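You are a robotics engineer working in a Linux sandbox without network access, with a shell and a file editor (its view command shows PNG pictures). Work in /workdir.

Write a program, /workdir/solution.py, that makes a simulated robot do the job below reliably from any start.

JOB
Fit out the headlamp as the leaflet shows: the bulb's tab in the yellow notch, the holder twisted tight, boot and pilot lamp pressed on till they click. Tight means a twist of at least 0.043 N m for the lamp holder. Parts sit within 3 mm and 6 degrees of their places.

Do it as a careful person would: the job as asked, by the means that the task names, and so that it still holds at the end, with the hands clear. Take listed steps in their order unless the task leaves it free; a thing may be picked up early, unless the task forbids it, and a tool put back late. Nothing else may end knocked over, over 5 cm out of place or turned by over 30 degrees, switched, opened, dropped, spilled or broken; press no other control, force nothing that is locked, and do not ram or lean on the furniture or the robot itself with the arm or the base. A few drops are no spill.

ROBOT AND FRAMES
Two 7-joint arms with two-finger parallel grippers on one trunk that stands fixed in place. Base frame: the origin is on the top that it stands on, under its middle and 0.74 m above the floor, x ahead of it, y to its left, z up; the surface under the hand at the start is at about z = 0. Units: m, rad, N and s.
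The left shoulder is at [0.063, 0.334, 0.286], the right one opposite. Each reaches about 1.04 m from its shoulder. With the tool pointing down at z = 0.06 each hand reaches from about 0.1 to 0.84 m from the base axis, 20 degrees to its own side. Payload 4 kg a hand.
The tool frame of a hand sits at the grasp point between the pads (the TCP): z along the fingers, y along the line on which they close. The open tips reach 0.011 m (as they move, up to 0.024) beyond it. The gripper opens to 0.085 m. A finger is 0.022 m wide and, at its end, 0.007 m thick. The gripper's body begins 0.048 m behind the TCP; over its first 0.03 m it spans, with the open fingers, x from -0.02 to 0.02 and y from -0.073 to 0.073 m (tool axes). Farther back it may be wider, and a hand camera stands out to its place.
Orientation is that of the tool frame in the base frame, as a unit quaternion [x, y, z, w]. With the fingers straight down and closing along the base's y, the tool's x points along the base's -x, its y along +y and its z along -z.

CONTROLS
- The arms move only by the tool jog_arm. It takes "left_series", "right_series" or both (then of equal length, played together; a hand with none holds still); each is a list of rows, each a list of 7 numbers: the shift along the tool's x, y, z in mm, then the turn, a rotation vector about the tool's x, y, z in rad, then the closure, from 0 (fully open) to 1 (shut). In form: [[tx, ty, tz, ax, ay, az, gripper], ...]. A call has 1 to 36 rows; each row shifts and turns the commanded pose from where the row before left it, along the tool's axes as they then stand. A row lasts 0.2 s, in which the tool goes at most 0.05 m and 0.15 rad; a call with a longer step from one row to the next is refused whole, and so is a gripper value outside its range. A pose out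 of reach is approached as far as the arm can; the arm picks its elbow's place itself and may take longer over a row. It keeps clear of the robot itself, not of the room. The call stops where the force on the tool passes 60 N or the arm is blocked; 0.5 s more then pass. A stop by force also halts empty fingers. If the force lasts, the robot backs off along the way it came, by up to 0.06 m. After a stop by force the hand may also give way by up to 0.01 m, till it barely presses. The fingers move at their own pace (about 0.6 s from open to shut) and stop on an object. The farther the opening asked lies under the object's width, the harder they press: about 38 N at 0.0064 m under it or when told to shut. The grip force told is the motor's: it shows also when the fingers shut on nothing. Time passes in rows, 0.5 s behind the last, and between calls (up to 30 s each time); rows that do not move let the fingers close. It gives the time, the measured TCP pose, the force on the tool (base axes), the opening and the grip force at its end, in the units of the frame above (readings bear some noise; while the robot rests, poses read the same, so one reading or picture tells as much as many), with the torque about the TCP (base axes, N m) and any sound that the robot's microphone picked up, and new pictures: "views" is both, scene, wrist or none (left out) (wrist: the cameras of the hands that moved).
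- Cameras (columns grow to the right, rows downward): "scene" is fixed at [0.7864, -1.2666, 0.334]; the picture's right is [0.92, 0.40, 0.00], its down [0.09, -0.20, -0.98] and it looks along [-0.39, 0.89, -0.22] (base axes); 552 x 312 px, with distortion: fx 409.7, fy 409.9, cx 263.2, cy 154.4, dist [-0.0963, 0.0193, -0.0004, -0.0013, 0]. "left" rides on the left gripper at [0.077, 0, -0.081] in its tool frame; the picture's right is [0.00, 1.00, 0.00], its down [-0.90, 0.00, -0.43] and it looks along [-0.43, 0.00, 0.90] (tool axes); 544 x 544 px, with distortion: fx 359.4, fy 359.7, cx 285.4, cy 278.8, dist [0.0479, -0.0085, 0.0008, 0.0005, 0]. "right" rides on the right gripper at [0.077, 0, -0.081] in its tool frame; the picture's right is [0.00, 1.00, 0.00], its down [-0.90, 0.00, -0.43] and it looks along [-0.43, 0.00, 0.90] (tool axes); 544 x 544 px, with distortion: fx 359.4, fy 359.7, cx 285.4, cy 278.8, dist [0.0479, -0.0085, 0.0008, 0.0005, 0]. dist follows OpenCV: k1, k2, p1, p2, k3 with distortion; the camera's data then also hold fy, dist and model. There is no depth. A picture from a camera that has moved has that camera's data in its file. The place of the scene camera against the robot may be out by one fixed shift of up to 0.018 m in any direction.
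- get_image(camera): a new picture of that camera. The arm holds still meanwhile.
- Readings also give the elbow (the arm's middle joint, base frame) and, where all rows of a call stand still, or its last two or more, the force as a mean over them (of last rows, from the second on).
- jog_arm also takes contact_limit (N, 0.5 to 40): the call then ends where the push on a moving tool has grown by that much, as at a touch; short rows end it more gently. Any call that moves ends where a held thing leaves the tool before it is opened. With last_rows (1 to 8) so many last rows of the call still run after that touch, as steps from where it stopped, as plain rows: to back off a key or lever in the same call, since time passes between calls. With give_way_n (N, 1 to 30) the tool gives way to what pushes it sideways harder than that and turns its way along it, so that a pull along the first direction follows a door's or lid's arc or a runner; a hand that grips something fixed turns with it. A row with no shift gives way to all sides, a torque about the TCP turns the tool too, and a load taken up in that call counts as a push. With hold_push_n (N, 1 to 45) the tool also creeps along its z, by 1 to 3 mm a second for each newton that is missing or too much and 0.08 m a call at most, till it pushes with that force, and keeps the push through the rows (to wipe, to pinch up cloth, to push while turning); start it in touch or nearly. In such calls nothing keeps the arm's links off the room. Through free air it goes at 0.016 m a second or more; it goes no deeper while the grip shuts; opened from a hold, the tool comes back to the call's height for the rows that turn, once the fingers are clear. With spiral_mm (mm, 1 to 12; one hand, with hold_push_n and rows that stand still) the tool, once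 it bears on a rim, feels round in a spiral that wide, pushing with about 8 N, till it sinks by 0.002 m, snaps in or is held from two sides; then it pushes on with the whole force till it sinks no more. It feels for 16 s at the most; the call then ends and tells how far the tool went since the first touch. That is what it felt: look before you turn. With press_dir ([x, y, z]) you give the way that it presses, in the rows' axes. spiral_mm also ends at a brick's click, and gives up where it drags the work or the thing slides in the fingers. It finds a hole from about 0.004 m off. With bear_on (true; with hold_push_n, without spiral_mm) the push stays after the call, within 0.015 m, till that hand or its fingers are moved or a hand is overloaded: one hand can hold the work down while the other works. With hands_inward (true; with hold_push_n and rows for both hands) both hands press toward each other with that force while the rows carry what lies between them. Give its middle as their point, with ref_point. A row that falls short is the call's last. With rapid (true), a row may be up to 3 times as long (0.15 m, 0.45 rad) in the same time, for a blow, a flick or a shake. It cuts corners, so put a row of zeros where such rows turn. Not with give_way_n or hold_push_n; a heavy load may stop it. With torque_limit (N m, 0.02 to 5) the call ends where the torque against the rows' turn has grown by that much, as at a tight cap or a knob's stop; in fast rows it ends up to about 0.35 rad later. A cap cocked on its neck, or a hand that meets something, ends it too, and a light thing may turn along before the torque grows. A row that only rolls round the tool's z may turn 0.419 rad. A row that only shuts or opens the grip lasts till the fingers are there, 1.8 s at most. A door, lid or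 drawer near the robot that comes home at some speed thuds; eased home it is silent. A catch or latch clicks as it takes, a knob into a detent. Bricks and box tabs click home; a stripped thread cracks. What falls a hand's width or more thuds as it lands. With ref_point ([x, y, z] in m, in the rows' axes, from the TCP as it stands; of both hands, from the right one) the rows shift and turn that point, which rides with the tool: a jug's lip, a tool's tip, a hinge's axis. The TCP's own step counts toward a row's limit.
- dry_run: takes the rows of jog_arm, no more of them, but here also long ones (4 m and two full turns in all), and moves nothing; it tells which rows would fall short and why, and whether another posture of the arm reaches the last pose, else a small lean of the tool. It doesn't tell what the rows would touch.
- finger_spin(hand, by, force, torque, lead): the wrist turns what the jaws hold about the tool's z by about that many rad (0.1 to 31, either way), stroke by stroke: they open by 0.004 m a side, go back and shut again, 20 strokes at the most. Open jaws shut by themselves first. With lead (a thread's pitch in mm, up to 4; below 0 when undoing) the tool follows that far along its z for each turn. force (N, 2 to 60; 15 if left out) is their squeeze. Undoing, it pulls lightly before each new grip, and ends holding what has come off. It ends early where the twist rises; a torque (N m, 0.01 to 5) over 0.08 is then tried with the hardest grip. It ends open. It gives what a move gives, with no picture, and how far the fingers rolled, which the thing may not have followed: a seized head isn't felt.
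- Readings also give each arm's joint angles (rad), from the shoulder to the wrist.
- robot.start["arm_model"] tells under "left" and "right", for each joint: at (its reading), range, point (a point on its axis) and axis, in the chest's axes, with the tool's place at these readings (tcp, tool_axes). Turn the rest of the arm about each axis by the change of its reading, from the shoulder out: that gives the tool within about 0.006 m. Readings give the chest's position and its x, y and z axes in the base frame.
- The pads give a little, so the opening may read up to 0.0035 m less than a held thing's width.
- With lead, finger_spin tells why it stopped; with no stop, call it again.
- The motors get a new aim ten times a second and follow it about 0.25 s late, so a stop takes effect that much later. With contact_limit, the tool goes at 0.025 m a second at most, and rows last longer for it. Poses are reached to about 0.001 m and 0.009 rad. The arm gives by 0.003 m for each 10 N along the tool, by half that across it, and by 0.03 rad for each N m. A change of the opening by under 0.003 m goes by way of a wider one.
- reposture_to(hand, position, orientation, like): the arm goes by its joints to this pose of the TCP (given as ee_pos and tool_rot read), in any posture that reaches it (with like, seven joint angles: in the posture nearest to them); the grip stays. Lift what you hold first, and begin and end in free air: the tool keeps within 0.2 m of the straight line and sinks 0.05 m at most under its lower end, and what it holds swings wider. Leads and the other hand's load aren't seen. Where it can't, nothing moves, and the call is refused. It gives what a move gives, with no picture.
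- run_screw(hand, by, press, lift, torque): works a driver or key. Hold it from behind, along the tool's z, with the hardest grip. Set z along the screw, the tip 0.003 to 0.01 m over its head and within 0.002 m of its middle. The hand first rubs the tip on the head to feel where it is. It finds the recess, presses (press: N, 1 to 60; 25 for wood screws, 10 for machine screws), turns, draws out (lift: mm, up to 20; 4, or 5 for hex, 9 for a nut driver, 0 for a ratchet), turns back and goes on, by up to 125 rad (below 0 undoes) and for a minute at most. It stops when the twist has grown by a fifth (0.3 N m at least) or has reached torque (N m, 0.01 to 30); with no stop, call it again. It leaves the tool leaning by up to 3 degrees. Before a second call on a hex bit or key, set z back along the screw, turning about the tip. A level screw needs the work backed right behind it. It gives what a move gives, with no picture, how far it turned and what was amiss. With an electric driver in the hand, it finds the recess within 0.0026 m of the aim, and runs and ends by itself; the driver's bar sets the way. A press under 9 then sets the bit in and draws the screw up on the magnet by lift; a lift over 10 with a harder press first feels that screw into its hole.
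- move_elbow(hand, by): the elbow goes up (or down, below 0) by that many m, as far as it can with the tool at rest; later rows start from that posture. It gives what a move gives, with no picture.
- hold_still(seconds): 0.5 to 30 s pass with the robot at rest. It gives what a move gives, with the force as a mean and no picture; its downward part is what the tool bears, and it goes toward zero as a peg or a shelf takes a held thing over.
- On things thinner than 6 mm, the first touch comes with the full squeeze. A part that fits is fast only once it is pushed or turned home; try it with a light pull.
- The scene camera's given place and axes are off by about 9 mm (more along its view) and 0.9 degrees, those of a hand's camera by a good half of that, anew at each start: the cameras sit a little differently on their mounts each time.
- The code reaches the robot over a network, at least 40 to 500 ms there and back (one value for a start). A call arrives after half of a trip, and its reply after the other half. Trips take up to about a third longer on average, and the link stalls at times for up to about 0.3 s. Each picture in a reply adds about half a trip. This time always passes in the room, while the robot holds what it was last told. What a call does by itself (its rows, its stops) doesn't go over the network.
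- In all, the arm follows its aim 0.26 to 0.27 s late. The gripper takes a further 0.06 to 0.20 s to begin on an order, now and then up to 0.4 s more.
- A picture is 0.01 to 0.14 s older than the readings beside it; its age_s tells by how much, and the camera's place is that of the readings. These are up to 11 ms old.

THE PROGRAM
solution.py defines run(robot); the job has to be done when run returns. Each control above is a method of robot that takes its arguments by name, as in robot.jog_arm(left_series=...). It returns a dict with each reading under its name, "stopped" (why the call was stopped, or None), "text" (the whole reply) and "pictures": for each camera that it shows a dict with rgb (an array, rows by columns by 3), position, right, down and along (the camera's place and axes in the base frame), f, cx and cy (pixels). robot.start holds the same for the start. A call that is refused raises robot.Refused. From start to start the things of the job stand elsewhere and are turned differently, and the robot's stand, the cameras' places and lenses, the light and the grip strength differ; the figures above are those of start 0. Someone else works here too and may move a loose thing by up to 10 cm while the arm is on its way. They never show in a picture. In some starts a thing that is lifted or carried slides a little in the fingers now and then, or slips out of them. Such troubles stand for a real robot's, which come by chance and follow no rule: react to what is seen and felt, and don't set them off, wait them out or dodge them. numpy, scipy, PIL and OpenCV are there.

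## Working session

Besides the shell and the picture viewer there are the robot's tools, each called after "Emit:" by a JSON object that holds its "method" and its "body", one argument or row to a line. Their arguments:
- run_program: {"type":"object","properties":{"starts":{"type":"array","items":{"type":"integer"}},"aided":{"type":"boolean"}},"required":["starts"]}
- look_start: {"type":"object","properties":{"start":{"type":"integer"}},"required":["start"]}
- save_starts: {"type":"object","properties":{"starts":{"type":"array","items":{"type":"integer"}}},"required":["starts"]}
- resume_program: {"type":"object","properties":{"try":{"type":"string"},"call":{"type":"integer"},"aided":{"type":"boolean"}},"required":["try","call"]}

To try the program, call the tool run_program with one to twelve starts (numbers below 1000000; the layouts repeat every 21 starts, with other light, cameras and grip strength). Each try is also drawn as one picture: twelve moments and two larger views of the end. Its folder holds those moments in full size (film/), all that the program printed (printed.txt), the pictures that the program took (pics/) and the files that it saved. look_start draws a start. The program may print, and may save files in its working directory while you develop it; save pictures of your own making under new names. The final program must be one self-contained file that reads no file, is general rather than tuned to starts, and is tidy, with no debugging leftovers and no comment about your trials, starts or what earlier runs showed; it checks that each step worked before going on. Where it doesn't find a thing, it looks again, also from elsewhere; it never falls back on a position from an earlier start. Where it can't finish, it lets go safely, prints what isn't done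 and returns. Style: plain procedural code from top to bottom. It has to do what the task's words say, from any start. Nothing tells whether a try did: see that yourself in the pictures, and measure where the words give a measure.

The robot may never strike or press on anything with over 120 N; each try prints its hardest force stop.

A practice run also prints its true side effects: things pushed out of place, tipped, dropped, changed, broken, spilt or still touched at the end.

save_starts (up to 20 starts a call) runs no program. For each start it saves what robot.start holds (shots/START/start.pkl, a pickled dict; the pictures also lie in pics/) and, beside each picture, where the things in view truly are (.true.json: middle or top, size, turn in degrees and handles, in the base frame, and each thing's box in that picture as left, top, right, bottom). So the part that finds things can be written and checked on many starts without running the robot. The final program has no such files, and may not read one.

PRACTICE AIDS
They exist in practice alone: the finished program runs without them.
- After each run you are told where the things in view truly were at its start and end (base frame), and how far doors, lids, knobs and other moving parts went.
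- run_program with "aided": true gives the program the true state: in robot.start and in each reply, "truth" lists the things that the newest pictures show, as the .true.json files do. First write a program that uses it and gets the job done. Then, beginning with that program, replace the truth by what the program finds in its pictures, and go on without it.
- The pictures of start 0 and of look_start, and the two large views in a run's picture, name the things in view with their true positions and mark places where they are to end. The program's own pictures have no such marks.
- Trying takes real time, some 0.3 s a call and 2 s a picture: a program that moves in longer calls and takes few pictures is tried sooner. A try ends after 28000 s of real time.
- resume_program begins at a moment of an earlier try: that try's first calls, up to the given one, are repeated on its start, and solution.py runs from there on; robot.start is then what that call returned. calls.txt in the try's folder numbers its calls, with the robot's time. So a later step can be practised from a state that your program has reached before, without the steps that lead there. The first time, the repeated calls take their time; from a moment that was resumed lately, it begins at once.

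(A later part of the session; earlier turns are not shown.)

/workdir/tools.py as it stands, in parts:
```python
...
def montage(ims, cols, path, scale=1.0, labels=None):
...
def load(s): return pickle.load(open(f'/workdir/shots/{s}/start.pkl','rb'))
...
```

```bash
cd /workdir/runs; for s in 2 4 7 8 10 12 13 15 16 20; do echo == $s; grep -E "^twist|^more|/tw |/more |/regrip |/set |holder/open " 011_start$s/printed.txt | grep -v "adlamp" | sed -E 's/ j \[[^]]*\]//; s/intool.*//' | cut -c1-270; done
```

```text
== 2
   TRUTH lamp holder/set holder [0.568, 0.4, 0.082] -136.0 0 0.062 
   TRUTH lamp holder/regrip holder [0.569, 0.4, 0.082] -136.0 0 0.062 
twist t 103.0 p [569.6 399.7  98.1] yaw 132.2 z [-0.003 -0.003] F [-3.0, -1.3, 6.6] M [0.01, 0.11, 0.08] op 0.0266 23.2 
   TRUTH lamp holder/tw holder [0.569, 0.4, 0.079] 60.0 0 0.059 
twist t 109.4 p [569.7 399.7  97.9] yaw 116.1 z [-0.004 -0.007] F [-0.4, -0.3, 0.3] M [-0.02, 0.01, -0.04] op 0.0266 22.5 ['stopped in row 13 (left hand): the torque grew by the amount asked; the commanded pose is now the measured one']
   TRUTH lamp holder/tw holder [0.569, 0.4, 0.079] 44.0 0 0.059 
more t 113.1 p [569.8 399.6  97.9] yaw 115.6 z [-0.004 -0.007] F [-2.0, -0.6, 7.5] M [-0.02, 0.05, 0.21] op 0.0266 23.3 
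   TRUTH lamp holder/more holder [0.569, 0.4, 0.079] 44.0 0 0.059 
more t 115.3 p [569.9 399.5  97.8] yaw 114.4 z [-0.003 -0.005] F [-2.7, -0.2, 7.8] M [0.02, 0.1, 0.2] op 0.0266 22.9 
   TRUTH lamp holder/more holder [0.569, 0.4, 0.079] 44.0 0 0.059 
more t 117.6 p [569.9 399.5  97.6] yaw 113.2 z [-0.003 -0.005] F [-3.6, 0.0, 6.8] M [0.0, 0.02, 0.16] op 0.0266 23.3 
   TRUTH lamp holder/more holder [0.569, 0.4, 0.079] 44.0 0 0.059 
   TRUTH lamp holder/open holder [0.569, 0.4, 0.079] 44.0 0 0.059 
== 4
   TRUTH lamp holder/set holder [0.473, -0.501, 0.082] 133.0 0 0.062 
   TRUTH lamp holder/regrip holder [0.473, -0.501, 0.082] 133.0 0 0.062 
twist t 118.1 p [ 473.2 -501.9   98.2] yaw 102.0 z [ 0.002 -0.001] F [-1.5, -0.6, 6.5] M [0.02, 0.06, 0.04] op 0.0266 26.3 
   TRUTH lamp holder/tw holder [0.473, -0.501, 0.079] -29.0 0 0.059 
twist t 123.7 p [ 473.1 -501.9   97.8] yaw 83.8 z [0.004 0.001] F [0.5, 0.4, 0.0] M [0.01, -0.01, -0.01] op 0.0266 26.0 ['stopped in row 15 (right hand): the torque grew by the amount asked; the commanded pose is now the measured one']
   TRUTH lamp holder/tw holder [0.473, -0.501, 0.079] -47.0 0 0.059 
more t 128.1 p [ 473.1 -501.9   97.7] yaw 83.7 z [ 0.006 -0.   ] F [-2.5, 0.7, 7.9] M [0.04, 0.08, 0.29] op 0.0266 25.8 
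   TRUTH lamp holder/more holder [0.473, -0.501, 0.079] -47.0 0 0.059 
more t 130.7 p [ 473.2 -501.9   97.7] yaw 82.5 z [ 0.003 -0.   ] F [-2.7, 2.0, 7.2] M [0.06, 0.07, 0.29] op 0.0266 25.4 
   TRUTH lamp holder/more holder [0.473, -0.501, 0.079] -47.0 0 0.059 
more t 133.2 p [ 473.3 -502.    97.7] yaw 81.1 z [ 0.003 -0.003] F [-1.8, 0.3, 6.0] M [0.04, 0.06, 0.27] op 0.0271 26.7 
   TRUTH lamp holder/more holder [0.473, -0.501, 0.079] -47.0 0 0.059 
   TRUTH lamp holder/open holder [0.473, -0.501, 0.079] -47.0 0 0.059 
== 7
   TRUTH lamp holder/set holder [0.474, -0.502, 0.082] 131.0 0 0.062 
   TRUTH lamp holder/regrip holder [0.474, -0.502, 0.082] 131.0 0 0.062 
twist t 68.5 p [ 474.3 -502.5   99.4] yaw 102.2 z [0.003 0.   ] F [-0.8, -0.8, 6.7] M [0.01, 0.04, 0.02] op 0.0263 32.0 
   TRUTH lamp holder/tw holder [0.474, -0.502, 0.079] -30.0 0 0.059 
twist t 75.0 p [ 474.3 -502.4   98.9] yaw 83.2 z [ 0.003 -0.   ] F [1.7, 0.3, 0.0] M [0.01, -0.06, -0.01] op 0.0263 31.9 ['stopped in row 15 (right hand): the torque grew by the amount asked; the commanded pose is now the measured one']
   TRUTH lamp holder/tw holder [0.474, -0.502, 0.079] -49.0 0 0.059 
more t 77.7 p [ 474.4 -502.4   98.9] yaw 82.7 z [ 0.003 -0.   ] F [-2.6, 0.2, 5.8] M [-0.01, 0.03, 0.3] op 0.0263 32.2 
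   TRUTH lamp holder/more holder [0.474, -0.502, 0.079] -49.0 0 0.059 
more t 79.3 p [ 474.5 -502.4   98.9] yaw 81.8 z [ 0.003 -0.   ] F [-1.8, 1.7, 7.7] M [0.0, 0.12, 0.31] op 0.0263 31.7 
   TRUTH lamp holder/more holder [0.475, -0.502, 0.079] -50.0 0 0.059 
more t 80.8 p [ 474.8 -502.6   98.8] yaw 80.3 z [ 0.003 -0.   ] F [-1.1, 1.3, 5.8] M [0.03, 0.02, 0.37] op 0.0263 32.2 
   TRUTH lamp holder/more holder [0.475, -0.502, 0.079] -50.0 0 0.059 
   TRUTH lamp holder/open holder [0.475, -0.502, 0.079] -50.0 0 0.059 
== 8
   TRUTH lamp holder/set holder [0.476, -0.504, 0.082] 133.0 0 0.062 
   TRUTH lamp holder/regrip holder [0.476, -0.504, 0.082] 133.0 0 0.062 
twist t 95.3 p [ 476.2 -504.4  100.3] yaw 101.8 z [ 0.004 -0.001] F [-0.9, -0.9, 5.6] M [-0.02, 0.08, 0.03] op 0.0265 42.2 
   TRUTH lamp holder/tw holder [0.476, -0.504, 0.079] -30.0 0 0.059 
twist t 101.0 p [ 476.3 -504.1  100. ] yaw 84.9 z [-0.    -0.003] F [-0.3, -0.3, 0.1] M [0.01, -0.03, -0.05] op 0.0265 43.0 ['stopped in row 14 (right hand): the torque grew by the amount asked; the commanded pose is now the measured one']
   TRUTH lamp holder/tw holder [0.476, -0.504, 0.079] -47.0 0 0.059 
more t 104.8 p [ 476.4 -504.2   99.9] yaw 84.4 z [ 0.003 -0.003] F [-1.7, 1.2, 6.1] M [0.01, 0.05, 0.18] op 0.0265 42.0 
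   TRUTH lamp holder/more holder [0.477, -0.504, 0.079] -48.0 0 0.059 
more t 107.2 p [ 476.7 -504.3   99.9] yaw 83.5 z [ 0.004 -0.002] F [-2.0, 2.0, 7.9] M [0.04, 0.09, 0.36] op 0.0265 42.1 
   TRUTH lamp holder/more holder [0.477, -0.504, 0.079] -48.0 0 0.059 
more t 109.5 p [ 476.8 -504.5  100. ] yaw 82.1 z [ 0.005 -0.003] F [0.5, 0.4, 6.0] M [0.0, 0.08, 0.36] op 0.0265 42.3 
   TRUTH lamp holder/more holder [0.477, -0.504, 0.079] -49.0 0 0.059 
   TRUTH lamp holder/open holder [0.477, -0.504, 0.079] -49.0 0 0.059 
== 10
   TRUTH lamp holder/set holder [0.462, -0.502, 0.082] 130.0 0 0.062 
   TRUTH lamp holder/regrip holder [0.462, -0.502, 0.082] 130.0 0 0.062 
twist t 111.2 p [ 462.3 -501.3   99. ] yaw 101.6 z [-0.     0.003] F [-1.0, 2.0, 7.2] M [-0.03, 0.06, 0.05] op 0.0265 25.2 
   TRUTH lamp holder/tw holder [0.462, -0.502, 0.079] -31.0 0 0.059 
twist t 117.6 p [ 462.5 -501.6   98.7] yaw 82.0 z [0. 0.] F [0.5, -0.5, 0.3] M [0.0, 0.02, -0.03] op 0.0265 25.2 ['stopped in row 16 (right hand): the torque grew by the amount asked; the commanded pose is now the measured one']
   TRUTH lamp holder/tw holder [0.463, -0.502, 0.079] -50.0 0 0.059 
more t 121.8 p [ 462.5 -501.5   98.7] yaw 81.7 z [-0.002 -0.001] F [-1.2, -1.8, 6.0] M [0.01, 0.07, 0.34] op 0.0265 25.1 
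   TRUTH lamp holder/more holder [0.463, -0.502, 0.079] -50.0 0 0.059 
more t 124.3 p [ 462.7 -501.3   98.6] yaw 80.6 z [-0.003 -0.003] F [-1.4, -0.2, 6.4] M [-0.03, 0.04, 0.35] op 0.0265 25.7 
   TRUTH lamp holder/more holder [0.463, -0.502, 0.079] -50.0 0 0.059 
more t 127.0 p [ 462.7 -501.2   98.6] yaw 79.4 z [-0.001 -0.006] F [-2.7, -0.8, 6.2] M [-0.01, 0.04, 0.25] op 0.0265 25.7 
   TRUTH lamp holder/more holder [0.463, -0.502, 0.079] -50.0 0 0.059 
   TRUTH lamp holder/open holder [0.463, -0.502, 0.079] -50.0 0 0.059 
== 12
   TRUTH lamp holder/set holder [0.479, -0.502, 0.086] 131.0 2 0.065 
   TRUTH lamp holder/regrip holder [0.478, -0.503, 0.082] 130.0 0 0.062 
twist t 101.7 p [ 478. -503.   99.] yaw 102.3 z [-0.001 -0.004] F [0.1, 0.3, 6.7] M [0.06, -0.08, 0.03] op 0.0262 31.9 
   TRUTH lamp holder/tw holder [0.478, -0.503, 0.079] -31.0 0 0.059 
twist t 108.0 p [ 477.7 -503.    98.7] yaw 84.4 z [ 0.001 -0.001] F [1.2, 0.3, -0.6] M [0.01, -0.05, -0.04] op 0.0262 31.6 ['stopped in row 15 (right hand): the torque grew by the amount asked; the commanded pose is now the measured one']
   TRUTH lamp holder/tw holder [0.478, -0.503, 0.079] -48.0 0 0.059 
more t 111.7 p [ 477.8 -503.    98.6] yaw 83.8 z [ 0.001 -0.001] F [-1.7, 0.4, 6.8] M [0.01, 0.05, 0.22] op 0.0262 32.0 
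   TRUTH lamp holder/more holder [0.478, -0.503, 0.079] -48.0 0 0.059 
more t 114.0 p [ 477.9 -503.1   98.6] yaw 83.0 z [ 0.003 -0.   ] F [-3.0, 0.6, 9.2] M [0.02, 0.14, 0.36] op 0.0262 32.3 
   TRUTH lamp holder/more holder [0.478, -0.503, 0.079] -49.0 0 0.059 
more t 116.2 p [ 478.1 -503.3   98.5] yaw 81.9 z [ 0.003 -0.   ] F [-2.4, 0.1, 8.4] M [0.0, 0.05, 0.31] op 0.0262 32.5 
   TRUTH lamp holder/more holder [0.478, -0.503, 0.079] -49.0 0 0.059 
   TRUTH lamp holder/open holder [0.478, -0.503, 0.079] -49.0 0 0.059 
== 13
   TRUTH lamp holder/set holder [0.476, -0.494, 0.082] 132.0 0 0.062 
   TRUTH lamp holder/regrip holder [0.476, -0.494, 0.082] 131.0 0 0.062 
twist t 76.5 p [ 476.4 -495.2   99.2] yaw 102.9 z [ 0.003 -0.005] F [-0.6, -2.1, 4.2] M [-0.1, 0.05, 0.02] op 0.0262 41.0 
   TRUTH lamp holder/tw holder [0.476, -0.494, 0.079] -30.0 0 0.059 
twist t 82.5 p [ 476.2 -494.7   98.8] yaw 84.4 z [ 0.003 -0.003] F [1.4, -0.1, 0.1] M [0.01, 0.01, 0.0] op 0.0262 40.6 ['stopped in row 15 (right hand): the torque grew by the amount asked; the commanded pose is now the measured one']
   TRUTH lamp holder/tw holder [0.476, -0.494, 0.079] -48.0 0 0.059 
more t 85.3 p [ 476.3 -494.7   98.8] yaw 83.8 z [ 0.001 -0.004] F [-1.3, 0.5, 6.0] M [0.07, 0.08, 0.18] op 0.0262 41.7 
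   TRUTH lamp holder/more holder [0.477, -0.494, 0.079] -49.0 0 0.059 
more t 86.9 p [ 476.5 -494.8   98.8] yaw 82.9 z [-0.001 -0.001] F [-2.3, 1.3, 6.1] M [0.06, 0.09, 0.37] op 0.0262 41.1 
   TRUTH lamp holder/more holder [0.477, -0.494, 0.079] -49.0 0 0.059 
more t 88.4 p [ 476.8 -494.8   98.7] yaw 81.9 z [-0.    -0.003] F [-2.0, 2.9, 6.2] M [0.03, 0.04, 0.38] op 0.0262 41.6 
   TRUTH lamp holder/more holder [0.477, -0.494, 0.079] -50.0 0 0.059 
   TRUTH lamp holder/open holder [0.477, -0.494, 0.079] -50.0 0 0.059 
== 15
   TRUTH lamp holder/set holder [0.474, -0.502, 0.082] -66.0 0 0.062 
   TRUTH lamp holder/regrip holder [0.474, -0.502, 0.082] -66.0 0 0.062 
twist t 95.1 p [ 474.  -502.3  100.8] yaw 102.3 z [ 0.002 -0.001] F [-2.4, 0.4, 6.7] M [0.01, 0.08, 0.01] op 0.0266 30.1 
   TRUTH lamp holder/tw holder [0.474, -0.502, 0.079] 134.0 0 0.059 
twist t 103.0 p [ 474.1 -502.6  100.4] yaw 81.2 z [ 0.003 -0.   ] F [-0.7, 0.8, 0.4] M [-0.02, 0.05, 0.0] op 0.0266 29.6 ['stopped in row 17 (right hand): the torque grew by the amount asked; the commanded pose is now the measured one']
   TRUTH lamp holder/tw holder [0.474, -0.502, 0.079] 115.0 0 0.059 
more t 106.7 p [ 474.1 -502.7  100.4] yaw 80.2 z [0.004 0.001] F [-2.9, 2.0, 9.5] M [0.02, 0.04, 0.1] op 0.0266 29.6 
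   TRUTH lamp holder/more holder [0.474, -0.502, 0.079] 114.0 0 0.059 
more t 108.9 p [ 474.1 -502.8  100.4] yaw 79.2 z [0.004 0.001] F [-1.7, 1.1, 6.1] M [0.02, 0.09, 0.1] op 0.0266 29.2 
   TRUTH lamp holder/more holder [0.474, -0.502, 0.079] 114.0 0 0.059 
more t 111.2 p [ 474.2 -502.9  100.6] yaw 77.9 z [0.004 0.001] F [-2.2, 1.8, 6.7] M [-0.02, 0.09, 0.1] op 0.0266 29.1 
   TRUTH lamp holder/more holder [0.474, -0.502, 0.079] 114.0 0 0.059 
   TRUTH lamp holder/open holder [0.474, -0.502, 0.079] 114.0 0 0.059 
== 16
   TRUTH lamp holder/set holder [0.474, -0.502, 0.082] 131.0 0 0.062 
   TRUTH lamp holder/regrip holder [0.474, -0.502, 0.082] 130.0 0 0.062 
twist t 74.8 p [ 474.5 -502.9   98.4] yaw 101.9 z [ 0.    -0.003] F [-1.3, -2.1, 8.2] M [0.04, 0.13, -0.02] op 0.0261 40.8 
   TRUTH lamp holder/tw holder [0.474, -0.502, 0.079] -31.0 0 0.059 
twist t 79.6 p [ 474.4 -502.8   98.1] yaw 83.2 z [ 0.001 -0.001] F [1.2, 0.5, -0.2] M [0.04, -0.06, 0.01] op 0.0261 40.4 ['stopped in row 15 (right hand): the torque grew by the amount asked; the commanded pose is now the measured one']
   TRUTH lamp holder/tw holder [0.475, -0.502, 0.079] -50.0 0 0.059 
more t 82.3 p [ 474.4 -502.9   98. ] yaw 82.6 z [ 0.001 -0.002] F [-1.8, 0.4, 5.6] M [0.02, 0.08, 0.28] op 0.0261 40.1 
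   TRUTH lamp holder/more holder [0.475, -0.502, 0.079] -50.0 0 0.059 
more t 83.8 p [ 474.7 -502.9   98. ] yaw 81.8 z [ 0.001 -0.002] F [-1.6, 0.1, 6.9] M [0.02, 0.06, 0.34] op 0.0261 40.0 
   TRUTH lamp holder/more holder [0.475, -0.502, 0.079] -51.0 0 0.059 
more t 85.3 p [ 475. -503.   98.] yaw 80.3 z [ 0.001 -0.002] F [0.9, 0.0, 6.2] M [0.02, 0.08, 0.4] op 0.0261 40.4 
   TRUTH lamp holder/more holder [0.475, -0.502, 0.079] -52.0 0 0.059 
   TRUTH lamp holder/open holder [0.475, -0.502, 0.079] -52.0 0 0.059 
== 20
   TRUTH lamp holder/set holder [0.482, -0.51, 0.082] 131.0 0 0.062 
   TRUTH lamp holder/regrip holder [0.482, -0.51, 0.082] 131.0 0 0.062 
twist t 76.7 p [ 482.7 -509.9   98.9] yaw 171.5 z [ 0.002 -0.002] F [0.8, 0.1, 1.3] M [0.04, -0.03, -0.02] op 0.0266 38.6 ['stopped in row 11 (right hand): the torque grew by the amount asked; the commanded pose is now the measured one']
   TRUTH lamp holder/tw holder [0.483, -0.51, 0.08] 40.0 0 0.06 
more t 79.6 p [ 482.7 -509.9   98.9] yaw 170.6 z [ 0.002 -0.004] F [-2.0, 1.8, 8.5] M [-0.04, 0.09, 0.03] op 0.0266 39.4 
   TRUTH lamp holder/more holder [0.483, -0.51, 0.08] 39.0 0 0.06 
more t 81.3 p [ 482.7 -509.9   98.8] yaw 169.3 z [ 0.001 -0.006] F [-1.9, 1.2, 6.6] M [-0.05, 0.08, 0.04] op 0.0266 39.0 
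   TRUTH lamp holder/more holder [0.483, -0.51, 0.08] 38.0 0 0.06 
more t 83.1 p [ 482.7 -509.9   98.8] yaw 167.8 z [ 0.003 -0.006] F [-1.1, 2.3, 8.0] M [0.04, 0.06, 0.02] op 0.0266 39.1 
   TRUTH lamp holder/more holder [0.483, -0.51, 0.08] 36.0 0 0.06 
   TRUTH lamp holder/open holder [0.483, -0.51, 0.08] 36.0 0 0.06 
```

```bash
cd /workdir/runs; sed -E 's/ j \[[^]]*\]//' 011_start11/printed.txt | grep -v "TRUTH.* adlamp" | cut -c1-230 | sed -n 8,75p
```

```text
move err [ 0.6  0.5 -2.1] [-2. -4.  2.] t 18.9 p [ 359.5 -625.9  147.9] yaw 135.3 z [ 0.004 -0.002] F [0.1, -0.4, 0.2] M [0.0, 0.01, 0.01] op 0.0397 0.0 
   TRUTH headlamp bulb/look1 p bulb [0.346, -0.613, 0.026] 64.0 0 0.0 intool [-19.1   0.5 121.8]
move err [ 0.   0.5 -0.7] [-2.  2. -3.] t 20.4 p [ 344.7 -611.8  102.2] yaw 155.0 z [-0.002 -0.002] F [-0.1, -0.3, 0.0] M [0.03, -0.02, -0.01] op 0.0397 0.1 
   TRUTH headlamp bulb/look2 p bulb [0.288, -0.588, 0.027] 66.0 180 0.001 intool [-61.3   2.2  75.3]
MOVED headlamp bulb [ 0.3447 -0.6123  0.    ] [ 0.2866 -0.5874  0.001 ]
move err [-0.7  0.3  2.1] [-2.  0. -1.] t 21.7 p [ 344.  -611.5  154.3] yaw 155.2 z [-0.    -0.002] F [0.1, 0.1, -0.2] M [0.02, 0.02, -0.01] op 0.0397 0.0 
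move err [-2.8 -2.7  0.1] [ 0.  0. -3.] t 22.8 p [ 283.8 -590.1  140.1] yaw 155.0 z [ 0. -0.] F [-0.7, 0.2, -0.2] M [-0.01, 0.0, -0.02] op 0.0397 0.1 
move err [ 1.5 -1.7 -0.8] [ 1.  4. -3.] t 23.6 p [ 288.1 -589.1  103.1] yaw 155.0 z [-0.004  0.001] F [-0.6, -0.8, 0.1] M [0.0, 0.03, 0.05] op 0.0397 0.0 
   TRUTH headlamp bulb/look2 p bulb [0.286, -0.587, 0.026] 66.0 180 0.0 intool [-2.5 -1.1 77.1]
move err [2.  3.6 1.1] [ 1.  4. -3.] t 26.1 p [ 288.6 -583.8   65. ] yaw 155.0 z [-0.004  0.001] F [-0.7, 0.3, 0.2] M [-0.06, -0.02, 0.0] op 0.0397 0.1 
   TRUTH headlamp bulb/at p bulb [0.286, -0.587, 0.026] 66.0 180 0.0 intool [-0.9  4.  39. ]
grip t 27.6 p [ 288.7 -583.8   65.4] yaw 155.5 z [-0.002 -0.002] F [0.3, -0.4, 0.0] M [-0.03, 0.0, 0.0] op 0.0137 23.8 
   TRUTH headlamp bulb/held p bulb [0.287, -0.585, 0.026] 66.0 175 -0.001 intool [-1.   1.7 39.4]
move err [0.5 0.4 1.1] [-2. -2.  6.] t 29.2 p [ 289.2 -583.4  161.1] yaw 155.4 z [-0.002 -0.002] F [-0.6, -0.2, 0.0] M [-0.02, 0.0, 0.03] op 0.0137 23.8 
   TRUTH headlamp bulb/lift p bulb [0.288, -0.584, 0.122] 66.0 175 0.095 intool [-0.8  1.  39.1]
move err [-0.4  0.4 -0.7] [-3. -3.  7.] t 33.1 p [ 472.7 -498.4  184.3] yaw 39.6 z [ 0.003 -0.003] F [-0.4, -0.2, 1.3] M [0.02, 0.04, 0.0] op 0.0137 23.9 
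   TRUTH headlamp bulb/over p bulb [0.472, -0.497, 0.145] -49.0 175 0.118 intool [-0.3  1.7 39.3]
move err [ 0.9  0.1 -1.4] [ 1. -2.  9.] t 34.4 p [ 474.  -498.7  137. ] yaw 39.8 z [0.002 0.001] F [0.4, 0.8, -0.4] M [-0.02, 0.02, -0.01] op 0.0137 23.9 
   TRUTH headlamp bulb/near p bulb [0.473, -0.497, 0.098] -49.0 175 0.071 intool [-0.2  2.  39. ]
move err [1.7 0.1 5. ] [-2. -1.  7.] t 35.5 p [ 474.8 -498.7  115.4] yaw 39.6 z [ 0.001 -0.002] F [-3.4, -0.7, 8.1] M [0.02, 0.1, 0.02] op 0.0137 23.9 
move err [ 0.4 -0.2  3.6] [-4. -6. -4.] t 36.3 p [ 473.5 -499.   114. ] yaw 39.0 z [ 0.006 -0.004] F [-4.0, 0.5, 16.0] M [0.04, 0.1, -0.01] op 0.0137 24.1 
   TRUTH headlamp bulb/near p bulb [0.475, -0.497, 0.077] -47.0 173 0.049 intool [-2.4  0.9 37. ]
still {'hold_push_n': 4} t 39.2 p [ 473.3 -498.8  114. ] yaw 39.2 z [ 0.004 -0.005] F [-0.3, -0.7, 3.2] M [-0.03, -0.06, -0.01] op 0.0137 24.0 
grip t 40.3 p [ 472.8 -497.8  113. ] yaw 39.2 z [0.001 0.004] F [-0.3, -0.4, 0.0] M [0.02, 0.04, 0.02] op 0.0299 0.2 
   TRUTH headlamp bulb/open p bulb [0.474, -0.497, 0.077] -47.0 173 0.049 intool [-1.3 -0.2 36. ]
move err [-0.2  1.2 -0.3] [10.  1.  0.] t 41.4 p [ 472.6 -496.6  149.7] yaw 39.2 z [0.002 0.005] F [-0.5, 0.4, 0.7] M [0.0, 0.02, -0.02] op 0.0299 0.1 
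   TRUTH headlamp bulb/up p bulb [0.474, -0.497, 0.077] -47.0 173 0.049 intool [-0.5 -1.4 72.7]
elbow t 42.9 p [ 473.  -496.4  148.9] yaw 39.2 z [0.001 0.004] F [0.4, 0.3, -0.2] M [0.01, 0.01, -0.02] op 0.0299 0.2 ['right hand out of reach, approached as far as the arm can: row 1']
move err [ 0.1  0.3 -2.3] [10.  6.  1.] t 46.5 p [ 604.6 -633.4  147.7] yaw 150.9 z [-0.006  0.01 ] F [0.2, 0.2, -0.4] M [0.03, -0.02, -0.01] op 0.0551 0.0 
   TRUTH lamp holder/look1 holder [0.587, -0.624, 0.02] 22.0 0 0.0 intool [-18.7   1.1 127.9]
move err [ 0.2 -0.8 -2.2] [ 7.  4. -0.] t 47.8 p [ 587.2 -624.8   77.7] yaw 150.8 z [-0.004  0.007] F [0.6, 0.2, 0.8] M [0.03, 0.01, 0.0] op 0.0551 0.0 
   TRUTH lamp holder/look2 holder [0.587, -0.624, 0.02] 22.0 0 0.0 intool [-0.1 -0.4 57.7]
move err [0.2 1.6 0. ] [10.  6. -0.] t 50.2 p [ 587.2 -622.4   39.9] yaw 150.8 z [-0.006  0.01 ] F [-0.3, 0.3, 0.2] M [-0.03, 0.04, -0.04] op 0.0551 0.0 
   TRUTH lamp holder/at holder [0.587, -0.624, 0.02] 22.0 0 0.0 intool [ 0.8  1.6 19.9]
grip t 52.2 p [ 587.4 -622.1   39.7] yaw 150.9 z [-0.006  0.008] F [0.8, -0.5, -0.2] M [0.02, 0.0, -0.01] op 0.0265 34.3 
   TRUTH lamp holder/held holder [0.588, -0.623, 0.02] 21.0 0 0.0 intool [ 1.1  0.6 19.7]
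move err [2.1 0.1 1.2] [ 3. -3.  1.] t 54.6 p [ 589.5 -622.   161.2] yaw 150.9 z [0.003 0.003] F [0.7, -0.1, -0.5] M [0.0, 0.01, 0.0] op 0.0182 0.1 ['stopped in row 4 (right hand): the held thing left the tool; the commanded pose 
   TRUTH lamp holder/lift holder [0.535, -0.672, 0.016] -85.0 110 -0.012 intool [-23.5  70.8 144.9]
move err [ 1.3 -0.8  0.2] [-2. -7. -2.] t 58.3 p [ 474.3 -497.9  185.2] yaw 255.7 z [ 0.007 -0.002] F [-0.3, 0.5, 1.1] M [0.01, -0.01, 0.01] op 0.0182 0.1 
   TRUTH lamp holder/over holder [0.535, -0.672, 0.016] -85.0 110 -0.012 intool [-153.6  100.6  170. ]
DROPPED lamp holder
grip t 59.9 p [ 474.6 -498.   184.7] yaw 255.5 z [ 0.006 -0.001] F [-0.1, 1.0, -0.2] M [0.01, -0.03, -0.01] op 0.0602 0.1 
   TRUTH lamp holder/lost holder [0.535, -0.672, 0.016] -85.0 110 -0.012 intool [-153.4  101.2  169.2]
move err [-0.7  0.7  1.1] [ 7.  2. -4.] t 63.5 p [ 550.5 -683.   151.1] yaw 144.0 z [-0.002  0.007] F [-0.3, -0.6, -0.1] M [0.02, 0.0, 0.0] op 0.0551 0.1 
   TRUTH lamp holder/look1 holder [0.535, -0.672, 0.016] -85.0 110 -0.012 intool [-18.2   0.8 135.2]
move err [-0.7  0.5 -0.8] [ 0. -3. -4.] t 65.6 p [ 534.3 -671.5  109.2] yaw 103.9 z [0.003 0.   ] F [-0.7, 0.1, -0.3] M [-0.02, -0.02, -0.02] op 0.0551 0.0 
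   TRUTH lamp holder/lying holder [0.535, -0.672, 0.016] -85.0 110 -0.012 intool [ 0.6 -0.3 93.2]
move err [-1.4 -0.4 -1.8] [-2.  2.  2.] t 68.5 p [ 533.6 -672.4  108.2] yaw 184.5 z [-0.002 -0.002] F [0.2, 0.5, 0.3] M [0.0, -0.01, 0.02] op 0.0551 0.1 
   TRUTH lamp holder/lying holder [0.535, -0.672, 0.016] -85.0 110 -0.012 intool [ 1.6 -0.5 92.2]
move err [ 0.7  0.6 -0.7] [-2. -0.  0.] t 69.8 p [ 535.7 -671.4  149.3] yaw 184.4 z [ 0.    -0.002] F [-0.6, -0.1, -1.0] M [0.02, 0.0, 0.0] op 0.0551 0.2 
move err [-0.5  0.8 -0.5] [1. 5. 3.] t 71.6 p [ 681.  -592.9  149.5] yaw 157.2 z [ 0.163 -0.069] F [0.1, -0.4, 0.1] M [-0.03, 0.03, -0.01] op 0.0719 0.1 
   TRUTH dust boot/look1 t boot [0.701, -0.602, 0.015] 167.0 0 0.0 intool [ -2.2   0.5 136.3]
move err [-2.2  0.3  1.2] [1. 5. 3.] t 73.2 p [ 697.7 -601.2   69.6] yaw 157.2 z [ 0.163 -0.069] F [-0.1, 0.3, 0.3] M [-0.01, 0.0, 0.02] op 0.0719 0.0 
   TRUTH dust boot/look2 t boot [0.701, -0.602, 0.015] 167.0 0 0.0 intool [-6.4 -0.6 54.3]
move err [ 0.9  0.5 -0.4] [1. 3. 3.] t 75.7 p [ 700.8 -601.    28. ] yaw 157.2 z [ 0.165 -0.07 ] F [0.4, -0.2, -0.3] M [-0.01, -0.01, 0.0] op 0.0719 0.0 
   TRUTH dust boot/at t boot [0.701, -0.602, 0.015] 167.0 0 0.0 intool [-1.8  0.8 12.9]
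grip t 77.2 p [ 700.8 -601.1   28.3] yaw 157.2 z [ 0.165 -0.07 ] F [0.5, 0.3, -0.2] M [0.03, 0.01, -0.01] op 0.0474 38.3 
   TRUTH dust boot/held t boot [0.701, -0.601, 0.015] 167.0 0 0.0 intool [-2.2 -0.2 13.1]
move err [ 0.5  0.8 -1.6] [3. 4. 3.] t 78.9 p [ 701.3 -600.3  158.4] yaw 157.2 z [ 0.163 -0.068] F [-0.1, 0.3, -2.8] M [0.01, 0.03, 0.02] op 0.0474 38.7 
   TRUTH dust boot/lift t boot [0.701, -0.601, 0.145] 167.0 0 0.13 intool [-2.4  0.8 13.2]
move err [ 0.1 -2.6  1.3] [ 1. -1.  2.] t 81.3 p [ 473.8 -498.5  186.3] yaw 130.1 z [ 0.118 -0.138] F [-0.2, -1.2, -0.4] M [-0.03, 0.01, 0.01] op 0.0474 38.3 
   TRUTH dust boot/over t boot [0.474, -0.498, 0.173] 140.0 0 0.158 intool [-2.7 -0.5 13. ]
move err [ 0.4 -1.3  0. ] [ 1. -1.  2.] t 82.6 p [ 474.1 -497.2  129.3] yaw 130.1 z [ 0.118 -0.138] F [-0.4, 0.4, -0.7] M [0.02, 0.02, 0.02] op 0.0474 38.1 
move err [-0.  -0.3  0.2] [ 1. -1.  2.] t 83.5 p [ 473.7 -496.2  129.5] yaw 130.1 z [ 0.118 -0.138] F [-0.1, -0.2, -0.3] M [0.02, -0.01, -0.01] op 0.0474 38.2 
   TRUTH dust boot/near t boot [0.474, -0.496, 0.116] 140.0 0 0.101 intool [-2.4 -0.3 13.3]
move err [ 1.5  0.6 -0.3] [ 1. -1.  2.] t 84.6 p [ 475.2 -495.3  104. ] yaw 130.1 z [ 0.118 -0.138] F [0.7, 0.6, -0.7] M [0.05, 0.03, 0.01] op 0.0474 38.1 
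move err [ 0.6  0.3 -0.4] [ 1. -1.  2.] t 85.4 p [ 474.3 -495.6  103.9] yaw 130.1 z [ 0.118 -0.138] F [0.2, -0.1, -0.1] M [0.01, 0.04, 0.02] op 0.0474 38.8 
   TRUTH dust boot/near t boot [0.474, -0.495, 0.091] 140.0 0 0.076 intool [-3.  -0.1 12.6]
```

```bash
cd /workdir/runs; ls 011_start11 011_start11/film; grep -H "TRUTH.*p bulb" 011_start16/printed.txt | cut -c1-200; for s in 10 12 13; do grep -B8 -A1 MOVED 011_start$s/printed.txt | sed -E 's/ j \[[^]]*\]//' | grep -v "TRUTH.* adlamp"| cut -c1-200; echo; done
```

```text
011_start11:
calls.txt
film
film.png
log.pkl
pics
printed.txt
solution.py

011_start11/film:
00_0s.png
01_13s.png
02_19s.png
03_33s.png
04_47s.png
05_58s.png
06_64s.png
07_76s.png
08_88s.png
09_100s.png
10_106s.png
11_114s.png
011_start16/printed.txt:   TRUTH headlamp bulb/look1 adlamp [0.474, -0.502, 0.036] -45.0 0 0.003 intool [-155.5   59.6  114.8]
011_start16/printed.txt:   TRUTH headlamp bulb/look1 p bulb [0.623, -0.477, 0.026] 162.0 0 0.0 intool [-17.6  -2.1 124.9]
011_start16/printed.txt:   TRUTH headlamp bulb/look2 adlamp [0.474, -0.502, 0.036] -45.0 0 0.003 intool [-138.3   60.9   67.8]
011_start16/printed.txt:   TRUTH headlamp bulb/look2 p bulb [0.623, -0.477, 0.026] 162.0 0 0.0 intool [-0.4 -0.8 77.9]
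011_start16/printed.txt:   TRUTH headlamp bulb/at adlamp [0.474, -0.502, 0.036] -45.0 0 0.003 intool [-138.4   60.3   26.2]
011_start16/printed.txt:   TRUTH headlamp bulb/at p bulb [0.623, -0.477, 0.026] 162.0 0 0.0 intool [-0.5 -1.5 36.3]
011_start16/printed.txt:   TRUTH headlamp bulb/held adlamp [0.474, -0.502, 0.036] -45.0 0 0.003 intool [-138.1   61.1   26.5]
011_start16/printed.txt:   TRUTH headlamp bulb/held p bulb [0.623, -0.477, 0.026] 162.0 0 0.0 intool [-0.6 -1.4 36.6]
011_start16/printed.txt:   TRUTH headlamp bulb/lift adlamp [0.474, -0.502, 0.036] -45.0 0 0.003 intool [-136.5   60.   125.6]
011_start16/printed.txt:   TRUTH headlamp bulb/lift p bulb [0.621, -0.477, 0.125] 162.0 0 0.099 intool [-0.9 -2.  36.6]
011_start16/printed.txt:   TRUTH headlamp bulb/over adlamp [0.474, -0.502, 0.036] -45.0 0 0.003 intool [  0.1  -0.9 148. ]
011_start16/printed.txt:   TRUTH headlamp bulb/over p bulb [0.474, -0.503, 0.147] -51.0 0 0.121 intool [-0.5 -1.7 37. ]
011_start16/printed.txt:   TRUTH headlamp bulb/near adlamp [0.474, -0.502, 0.036] -45.0 0 0.003 intool [-0.6  0.2 98.6]
011_start16/printed.txt:   TRUTH headlamp bulb/near p bulb [0.473, -0.503, 0.098] -51.0 0 0.072 intool [-0.6 -1.2 36.6]
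011_start16/printed.txt:   TRUTH headlamp bulb/near adlamp [0.474, -0.502, 0.036] -45.0 0 0.003 intool [-0.3  0.3 71.2]
011_start16/printed.txt:   TRUTH headlamp bulb/near p bulb [0.473, -0.504, 0.071] -51.0 0 0.045 intool [-0.9 -1.9 36.2]
011_start16/printed.txt:   TRUTH headlamp bulb/open adlamp [0.474, -0.502, 0.036] -45.0 0 0.003 intool [-0.5  0.  61. ]
011_start16/printed.txt:   TRUTH headlamp bulb/open p bulb [0.473, -0.503, 0.059] -52.0 0 0.033 intool [-0.4 -1.4 38. ]
011_start16/printed.txt:   TRUTH headlamp bulb/up adlamp [0.474, -0.502, 0.036] -45.0 0 0.003 intool [ -0.4   0.9 114.4]
011_start16/printed.txt:   TRUTH headlamp bulb/up p bulb [0.473, -0.503, 0.059] -52.0 0 0.033 intool [-0.3 -0.5 91.4]
011_start16/printed.txt:   TRUTH final p bulb [0.475, -0.503, 0.059] -54.0 0 0.033 intool [-14.7  -0.8 110.4]
   TRUTH headlamp bulb/up p bulb [0.461, -0.503, 0.059] -46.0 0 0.033 intool [ 0.1  2.  90.7]
elbow t 56.2 p [ 462.4 -502.   148.7] yaw 107.0 z [ 0.003 -0.002] F [0.3, 0.5, -0.5] M [0.01, -0.02, -0.02] op 0.0296 0.1 ['right hand out of reach, approached as far as the arm can: row 1']
move err [-0.6  1.3 -0.7] [ 4.  1. -4.] t 58.2 p [ 302.9 -526.3  149.3] yaw 140.7 z [-0.001  0.004] F [-0.6, -0.6, -0.2] M [-0.02, 0.02, -0.03] op 0.0556 0.0 
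   TRUTH lamp holder/look1 holder [0.288, -0.515, 0.02] -123.0 0 0.0 intool [-18.3   1.1 129.4]
move err [-0.1  0.3 -1.6] [ 5.  7. -5.] t 60.4 p [ 287.9 -514.7   78.3] yaw 140.6 z [-0.007  0.005] F [0.4, -0.8, 0.2] M [-0.01, 0.01, 0.0] op 0.0556 0.0 
   TRUTH lamp holder/look2 holder [0.24, -0.452, 0.02] -126.0 0 0.0 intool [-76.3 -18.1  58.9]
MOVED lamp holder [ 0.288 -0.515  0.   ] [ 0.24  -0.452  0.   ]
move err [ 0.3 -0.2  0.9] [ 4.  1. -6.] t 62.6 p [ 288.2 -514.9  129.2] yaw 140.6 z [-0.001  0.004] F [-0.7, -0.1, -0.7] M [-0.01, 0.03, 0.0] op 0.0556 0.0 

   TRUTH headlamp bulb/up p bulb [0.476, -0.503, 0.059] -49.0 0 0.033 intool [ 1.4 -1.4 88.9]
elbow t 53.1 p [ 477.7 -503.5  147.7] yaw -54.9 z [-0.001 -0.002] F [-0.1, 0.3, 0.5] M [0.01, 0.01, -0.02] op 0.0294 0.1 ['right hand out of reach, approached as far as the arm can: row 1']
move err [-1.  -1.3  1. ] [ 6. -2.  1.] t 58.8 p [ 637.5 -654.   151. ] yaw 150.9 z [0.002 0.006] F [-0.1, 0.0, 0.0] M [0.02, -0.03, -0.01] op 0.0556 0.1 
   TRUTH lamp holder/look1 holder [0.621, -0.643, 0.02] 36.0 0 0.0 intool [-19.6  -0.8 131. ]
move err [-0.7 -0.1  0.5] [ 6. -2.  1.] t 61.4 p [ 620.3 -643.1   80.4] yaw 150.9 z [0.002 0.006] F [-0.4, 0.4, -0.1] M [0.01, 0.0, 0.03] op 0.0556 0.0 
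   TRUTH lamp holder/look2 holder [0.633, -0.711, 0.02] 39.0 0 0.0 intool [44.2 53.5 60. ]
MOVED lamp holder [ 0.621 -0.643  0.   ] [ 0.633 -0.711  0.   ]
move err [ 0.1  0.1 -0.3] [ 6. -2.  1.] t 64.0 p [ 620.4 -643.   130.1] yaw 150.9 z [0.002 0.006] F [0.8, 0.1, -0.1] M [0.04, -0.01, 0.0] op 0.0556 0.0 

   TRUTH headlamp bulb/up p bulb [0.475, -0.496, 0.059] -44.0 0 0.033 intool [15.8 -1.5 87.9]
elbow t 38.0 p [ 474.8 -494.5  148. ] yaw 22.6 z [0.159 0.068] F [-1.9, -0.5, 0.1] M [0.02, 0.01, 0.03] op 0.0296 0.1 ['right hand out of reach, approached as far as the arm can: row 1']
move err [-1.  -1.3 -1.1] [ 1.  2. -3.] t 41.8 p [ 584.5 -689.6  148.9] yaw 145.6 z [-0.002  0.001] F [-0.9, 0.2, 0.0] M [0.0, 0.01, -0.01] op 0.0555 0.1 
   TRUTH lamp holder/look1 holder [0.569, -0.677, 0.02] -6.0 0 0.0 intool [-19.7  -1.7 128.9]
move err [-0.7 -1.3  0.5] [-1. -2. -5.] t 42.9 p [ 568.3 -678.3   80.4] yaw 145.4 z [ 0.002 -0.001] F [0.4, -0.6, 0.6] M [-0.04, 0.01, -0.01] op 0.0555 0.1 
   TRUTH lamp holder/look2 holder [0.619, -0.661, 0.02] -5.0 0 0.0 intool [ 31.8 -43.   60.5]
MOVED lamp holder [ 0.569 -0.677  0.   ] [ 0.619 -0.661  0.   ]
move err [-0.4  0.2  0.1] [-1. -2. -5.] t 44.0 p [ 567.9 -678.1  130.5] yaw 145.4 z [ 0.002 -0.001] F [0.1, -0.1, -0.4] M [0.02, 0.02, -0.02] op 0.0555 0.0 
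move err [-0.1  0.2 -0.8] [-2.  1. -5.] t 45.0 p [ 618.9 -660.8  139.2] yaw 145.4 z [-0.001 -0.002] F [-0.2, 0.6, -0.6] M [0.03, 0.04, -0.03] op 0.0555 0.1 
move err [-1.4  0.4  0. ] [ 0.  0. -5.] t 46.2 p [ 617.6 -660.6   79.9] yaw 145.4 z [ 0. -0.] F [0.4, 0.0, -0.3] M [0.01, -0.03, -0.02] op 0.0555 0.0 
   TRUTH lamp holder/look2 holder [0.624, -0.66, 0.02] -4.0 0 0.0 intool [ 4.9 -4.1 59.9]
MOVED lamp holder [ 0.619 -0.661  0.   ] [ 0.624 -0.66   0.   ]
move err [0.1 0.6 0.4] [-1. -2. -5.] t 47.3 p [ 617.7 -660.   130.3] yaw 145.4 z [ 0.002 -0.001] F [0.8, 0.6, -1.1] M [0.01, 0.0, 0.02] op 0.0555 0.1 
```

```bash
cd /workdir; cat >> tools.py <<'E'
def loadlog(s,run='011'):
    L=pickle.load(open(f'/workdir/runs/{run}_start{s}/log.pkl','rb'))
    for e in L:
        e['pic']['rgb']=cv2.imdecode(e['pic'].pop('png'),cv2.IMREAD_COLOR)
        e['T']={t['name']:t for t in e['truth'] or []}
    return L
E
python -c "
from tools import *
L=loadlog(11)
for i,e in enumerate(L[:26]):
    t=e['T'].get('headlamp bulb'); print(i,e['name'],t and (t['centre'],t['tilt'],t['yaw'],t['size']))
idx=[7,8,9,10,19,23]
montage([L[i]['pic']['rgb'] for i in idx],3,'tmp/a.png',1,[L[i]['name'] for i in idx])
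"
```

```text
0 survey0 ([0.346, -0.613, 0.026], 0, 64.0, [0.027, 0.03, 0.052])
1 survey1 ([0.346, -0.613, 0.026], 0, 64.0, [0.027, 0.03, 0.052])
2 survey2 ([0.346, -0.613, 0.026], 0, 64.0, [0.027, 0.03, 0.052])
3 survey3 ([0.346, -0.613, 0.026], 0, 64.0, [0.027, 0.03, 0.052])
4 survey4 ([0.346, -0.613, 0.026], 0, 64.0, [0.027, 0.03, 0.052])
5 survey5 ([0.346, -0.613, 0.026], 0, 64.0, [0.027, 0.03, 0.052])
6 neck ([0.346, -0.613, 0.026], 0, 64.0, [0.027, 0.03, 0.052])
7 headlamp bulb/look1 ([0.346, -0.613, 0.026], 0, 64.0, [0.027, 0.03, 0.052])
8 headlamp bulb/look2 ([0.288, -0.588, 0.027], 180, 66.0, [0.027, 0.03, 0.052])
9 headlamp bulb/look2 ([0.286, -0.587, 0.026], 180, 66.0, [0.027, 0.03, 0.052])
10 headlamp bulb/at ([0.286, -0.587, 0.026], 180, 66.0, [0.027, 0.03, 0.052])
11 headlamp bulb/held ([0.287, -0.585, 0.026], 175, 66.0, [0.027, 0.03, 0.052])
12 headlamp bulb/lift ([0.288, -0.584, 0.122], 175, 66.0, [0.027, 0.03, 0.052])
13 headlamp bulb/over ([0.472, -0.497, 0.145], 175, -49.0, [0.027, 0.03, 0.052])
14 headlamp bulb/near ([0.473, -0.497, 0.098], 175, -49.0, [0.027, 0.03, 0.052])
15 headlamp bulb/near ([0.475, -0.497, 0.077], 173, -47.0, [0.027, 0.03, 0.052])
16 headlamp bulb/open ([0.474, -0.497, 0.077], 173, -47.0, [0.027, 0.03, 0.052])
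17 headlamp bulb/up ([0.474, -0.497, 0.077], 173, -47.0, [0.027, 0.03, 0.052])
18 lamp holder/look1 ([0.474, -0.497, 0.077], 173, -47.0, [0.027, 0.03, 0.052])
19 lamp holder/look2 ([0.474, -0.497, 0.077], 173, -47.0, [0.027, 0.03, 0.052])
20 lamp holder/at ([0.474, -0.497, 0.077], 173, -47.0, [0.027, 0.03, 0.052])
21 lamp holder/held ([0.474, -0.497, 0.077], 173, -47.0, [0.027, 0.03, 0.052])
22 lamp holder/lift ([0.474, -0.497, 0.077], 173, -47.0, [0.027, 0.03, 0.052])
23 lamp holder/over ([0.474, -0.497, 0.077], 173, -47.0, [0.027, 0.03, 0.052])
24 lamp holder/lost ([0.474, -0.497, 0.077], 173, -47.0, [0.027, 0.03, 0.052])
25 lamp holder/look1 ([0.474, -0.497, 0.077], 173, -47.0, [0.027, 0.03, 0.052])
```

View /workdir/tmp/a.png

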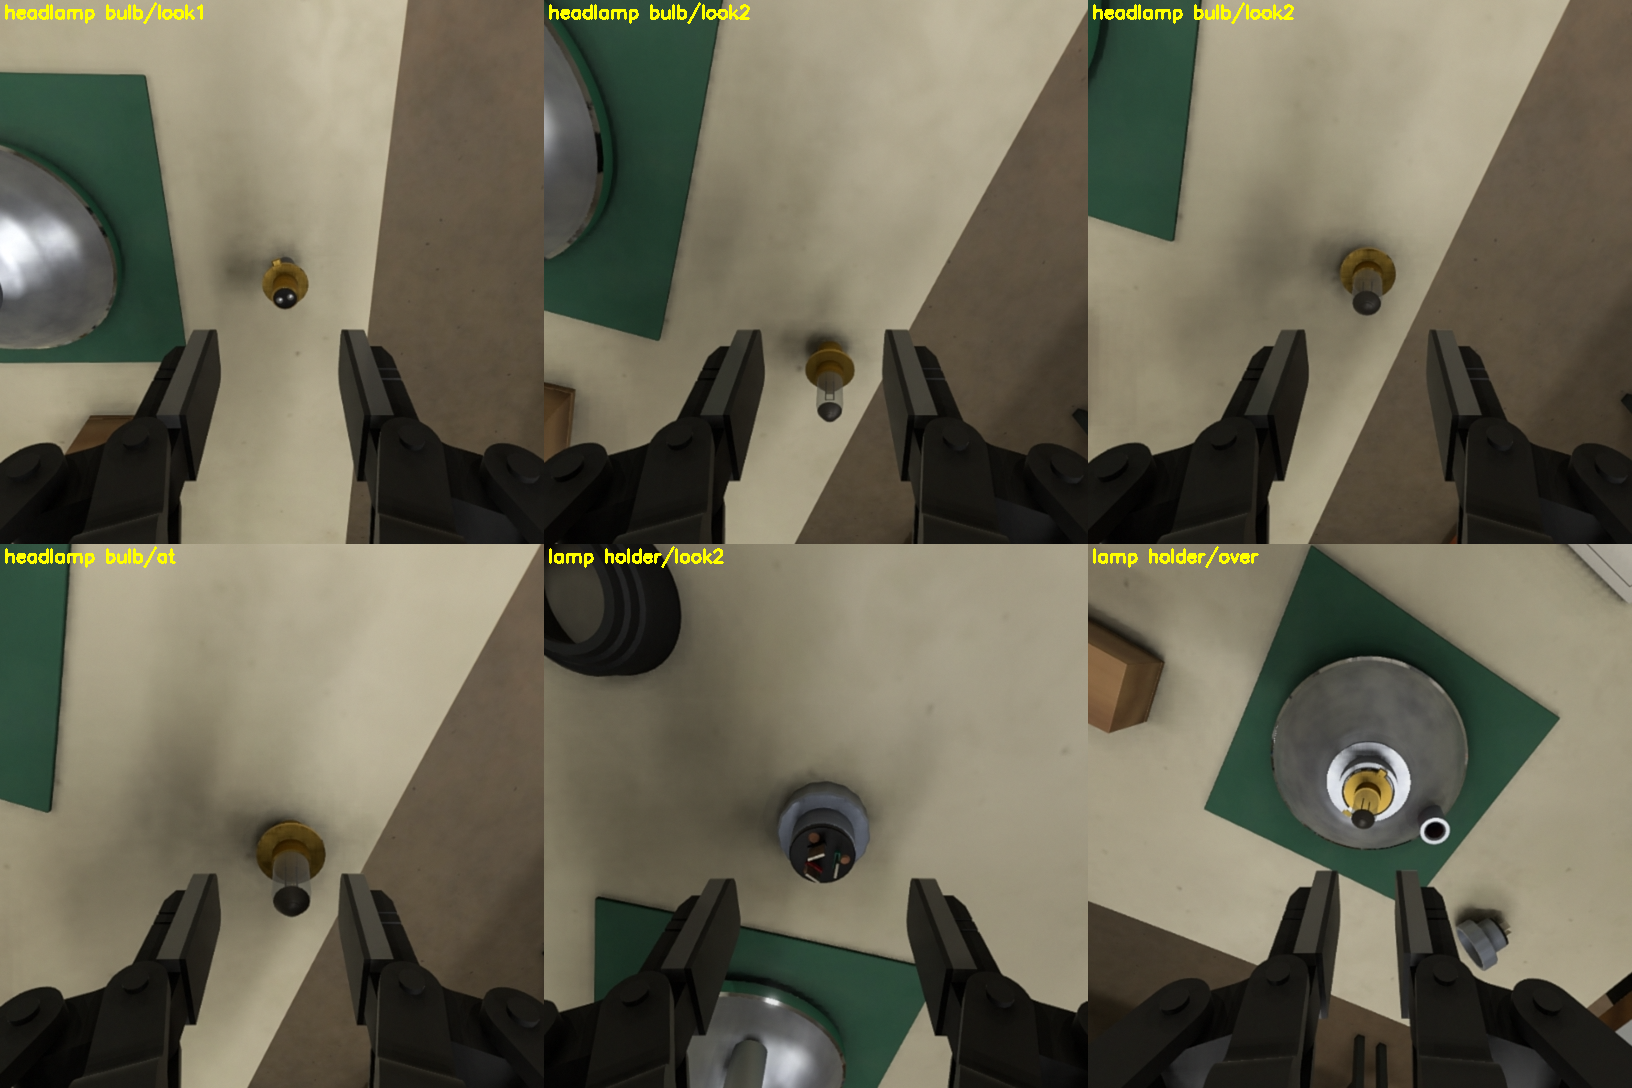

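```bash
cd /workdir; python -c "
from tools import *
ims=[];lab=[]
for s in (3,16):
    L=loadlog(s)
    ims+=[L[i]['pic']['rgb'] for i in range(6)]; lab+=['%d/%d'%(s,i) for i in range(6)]
montage(ims,4,'tmp/a.png',0.85,lab)
"
```

```text
(no output)
```

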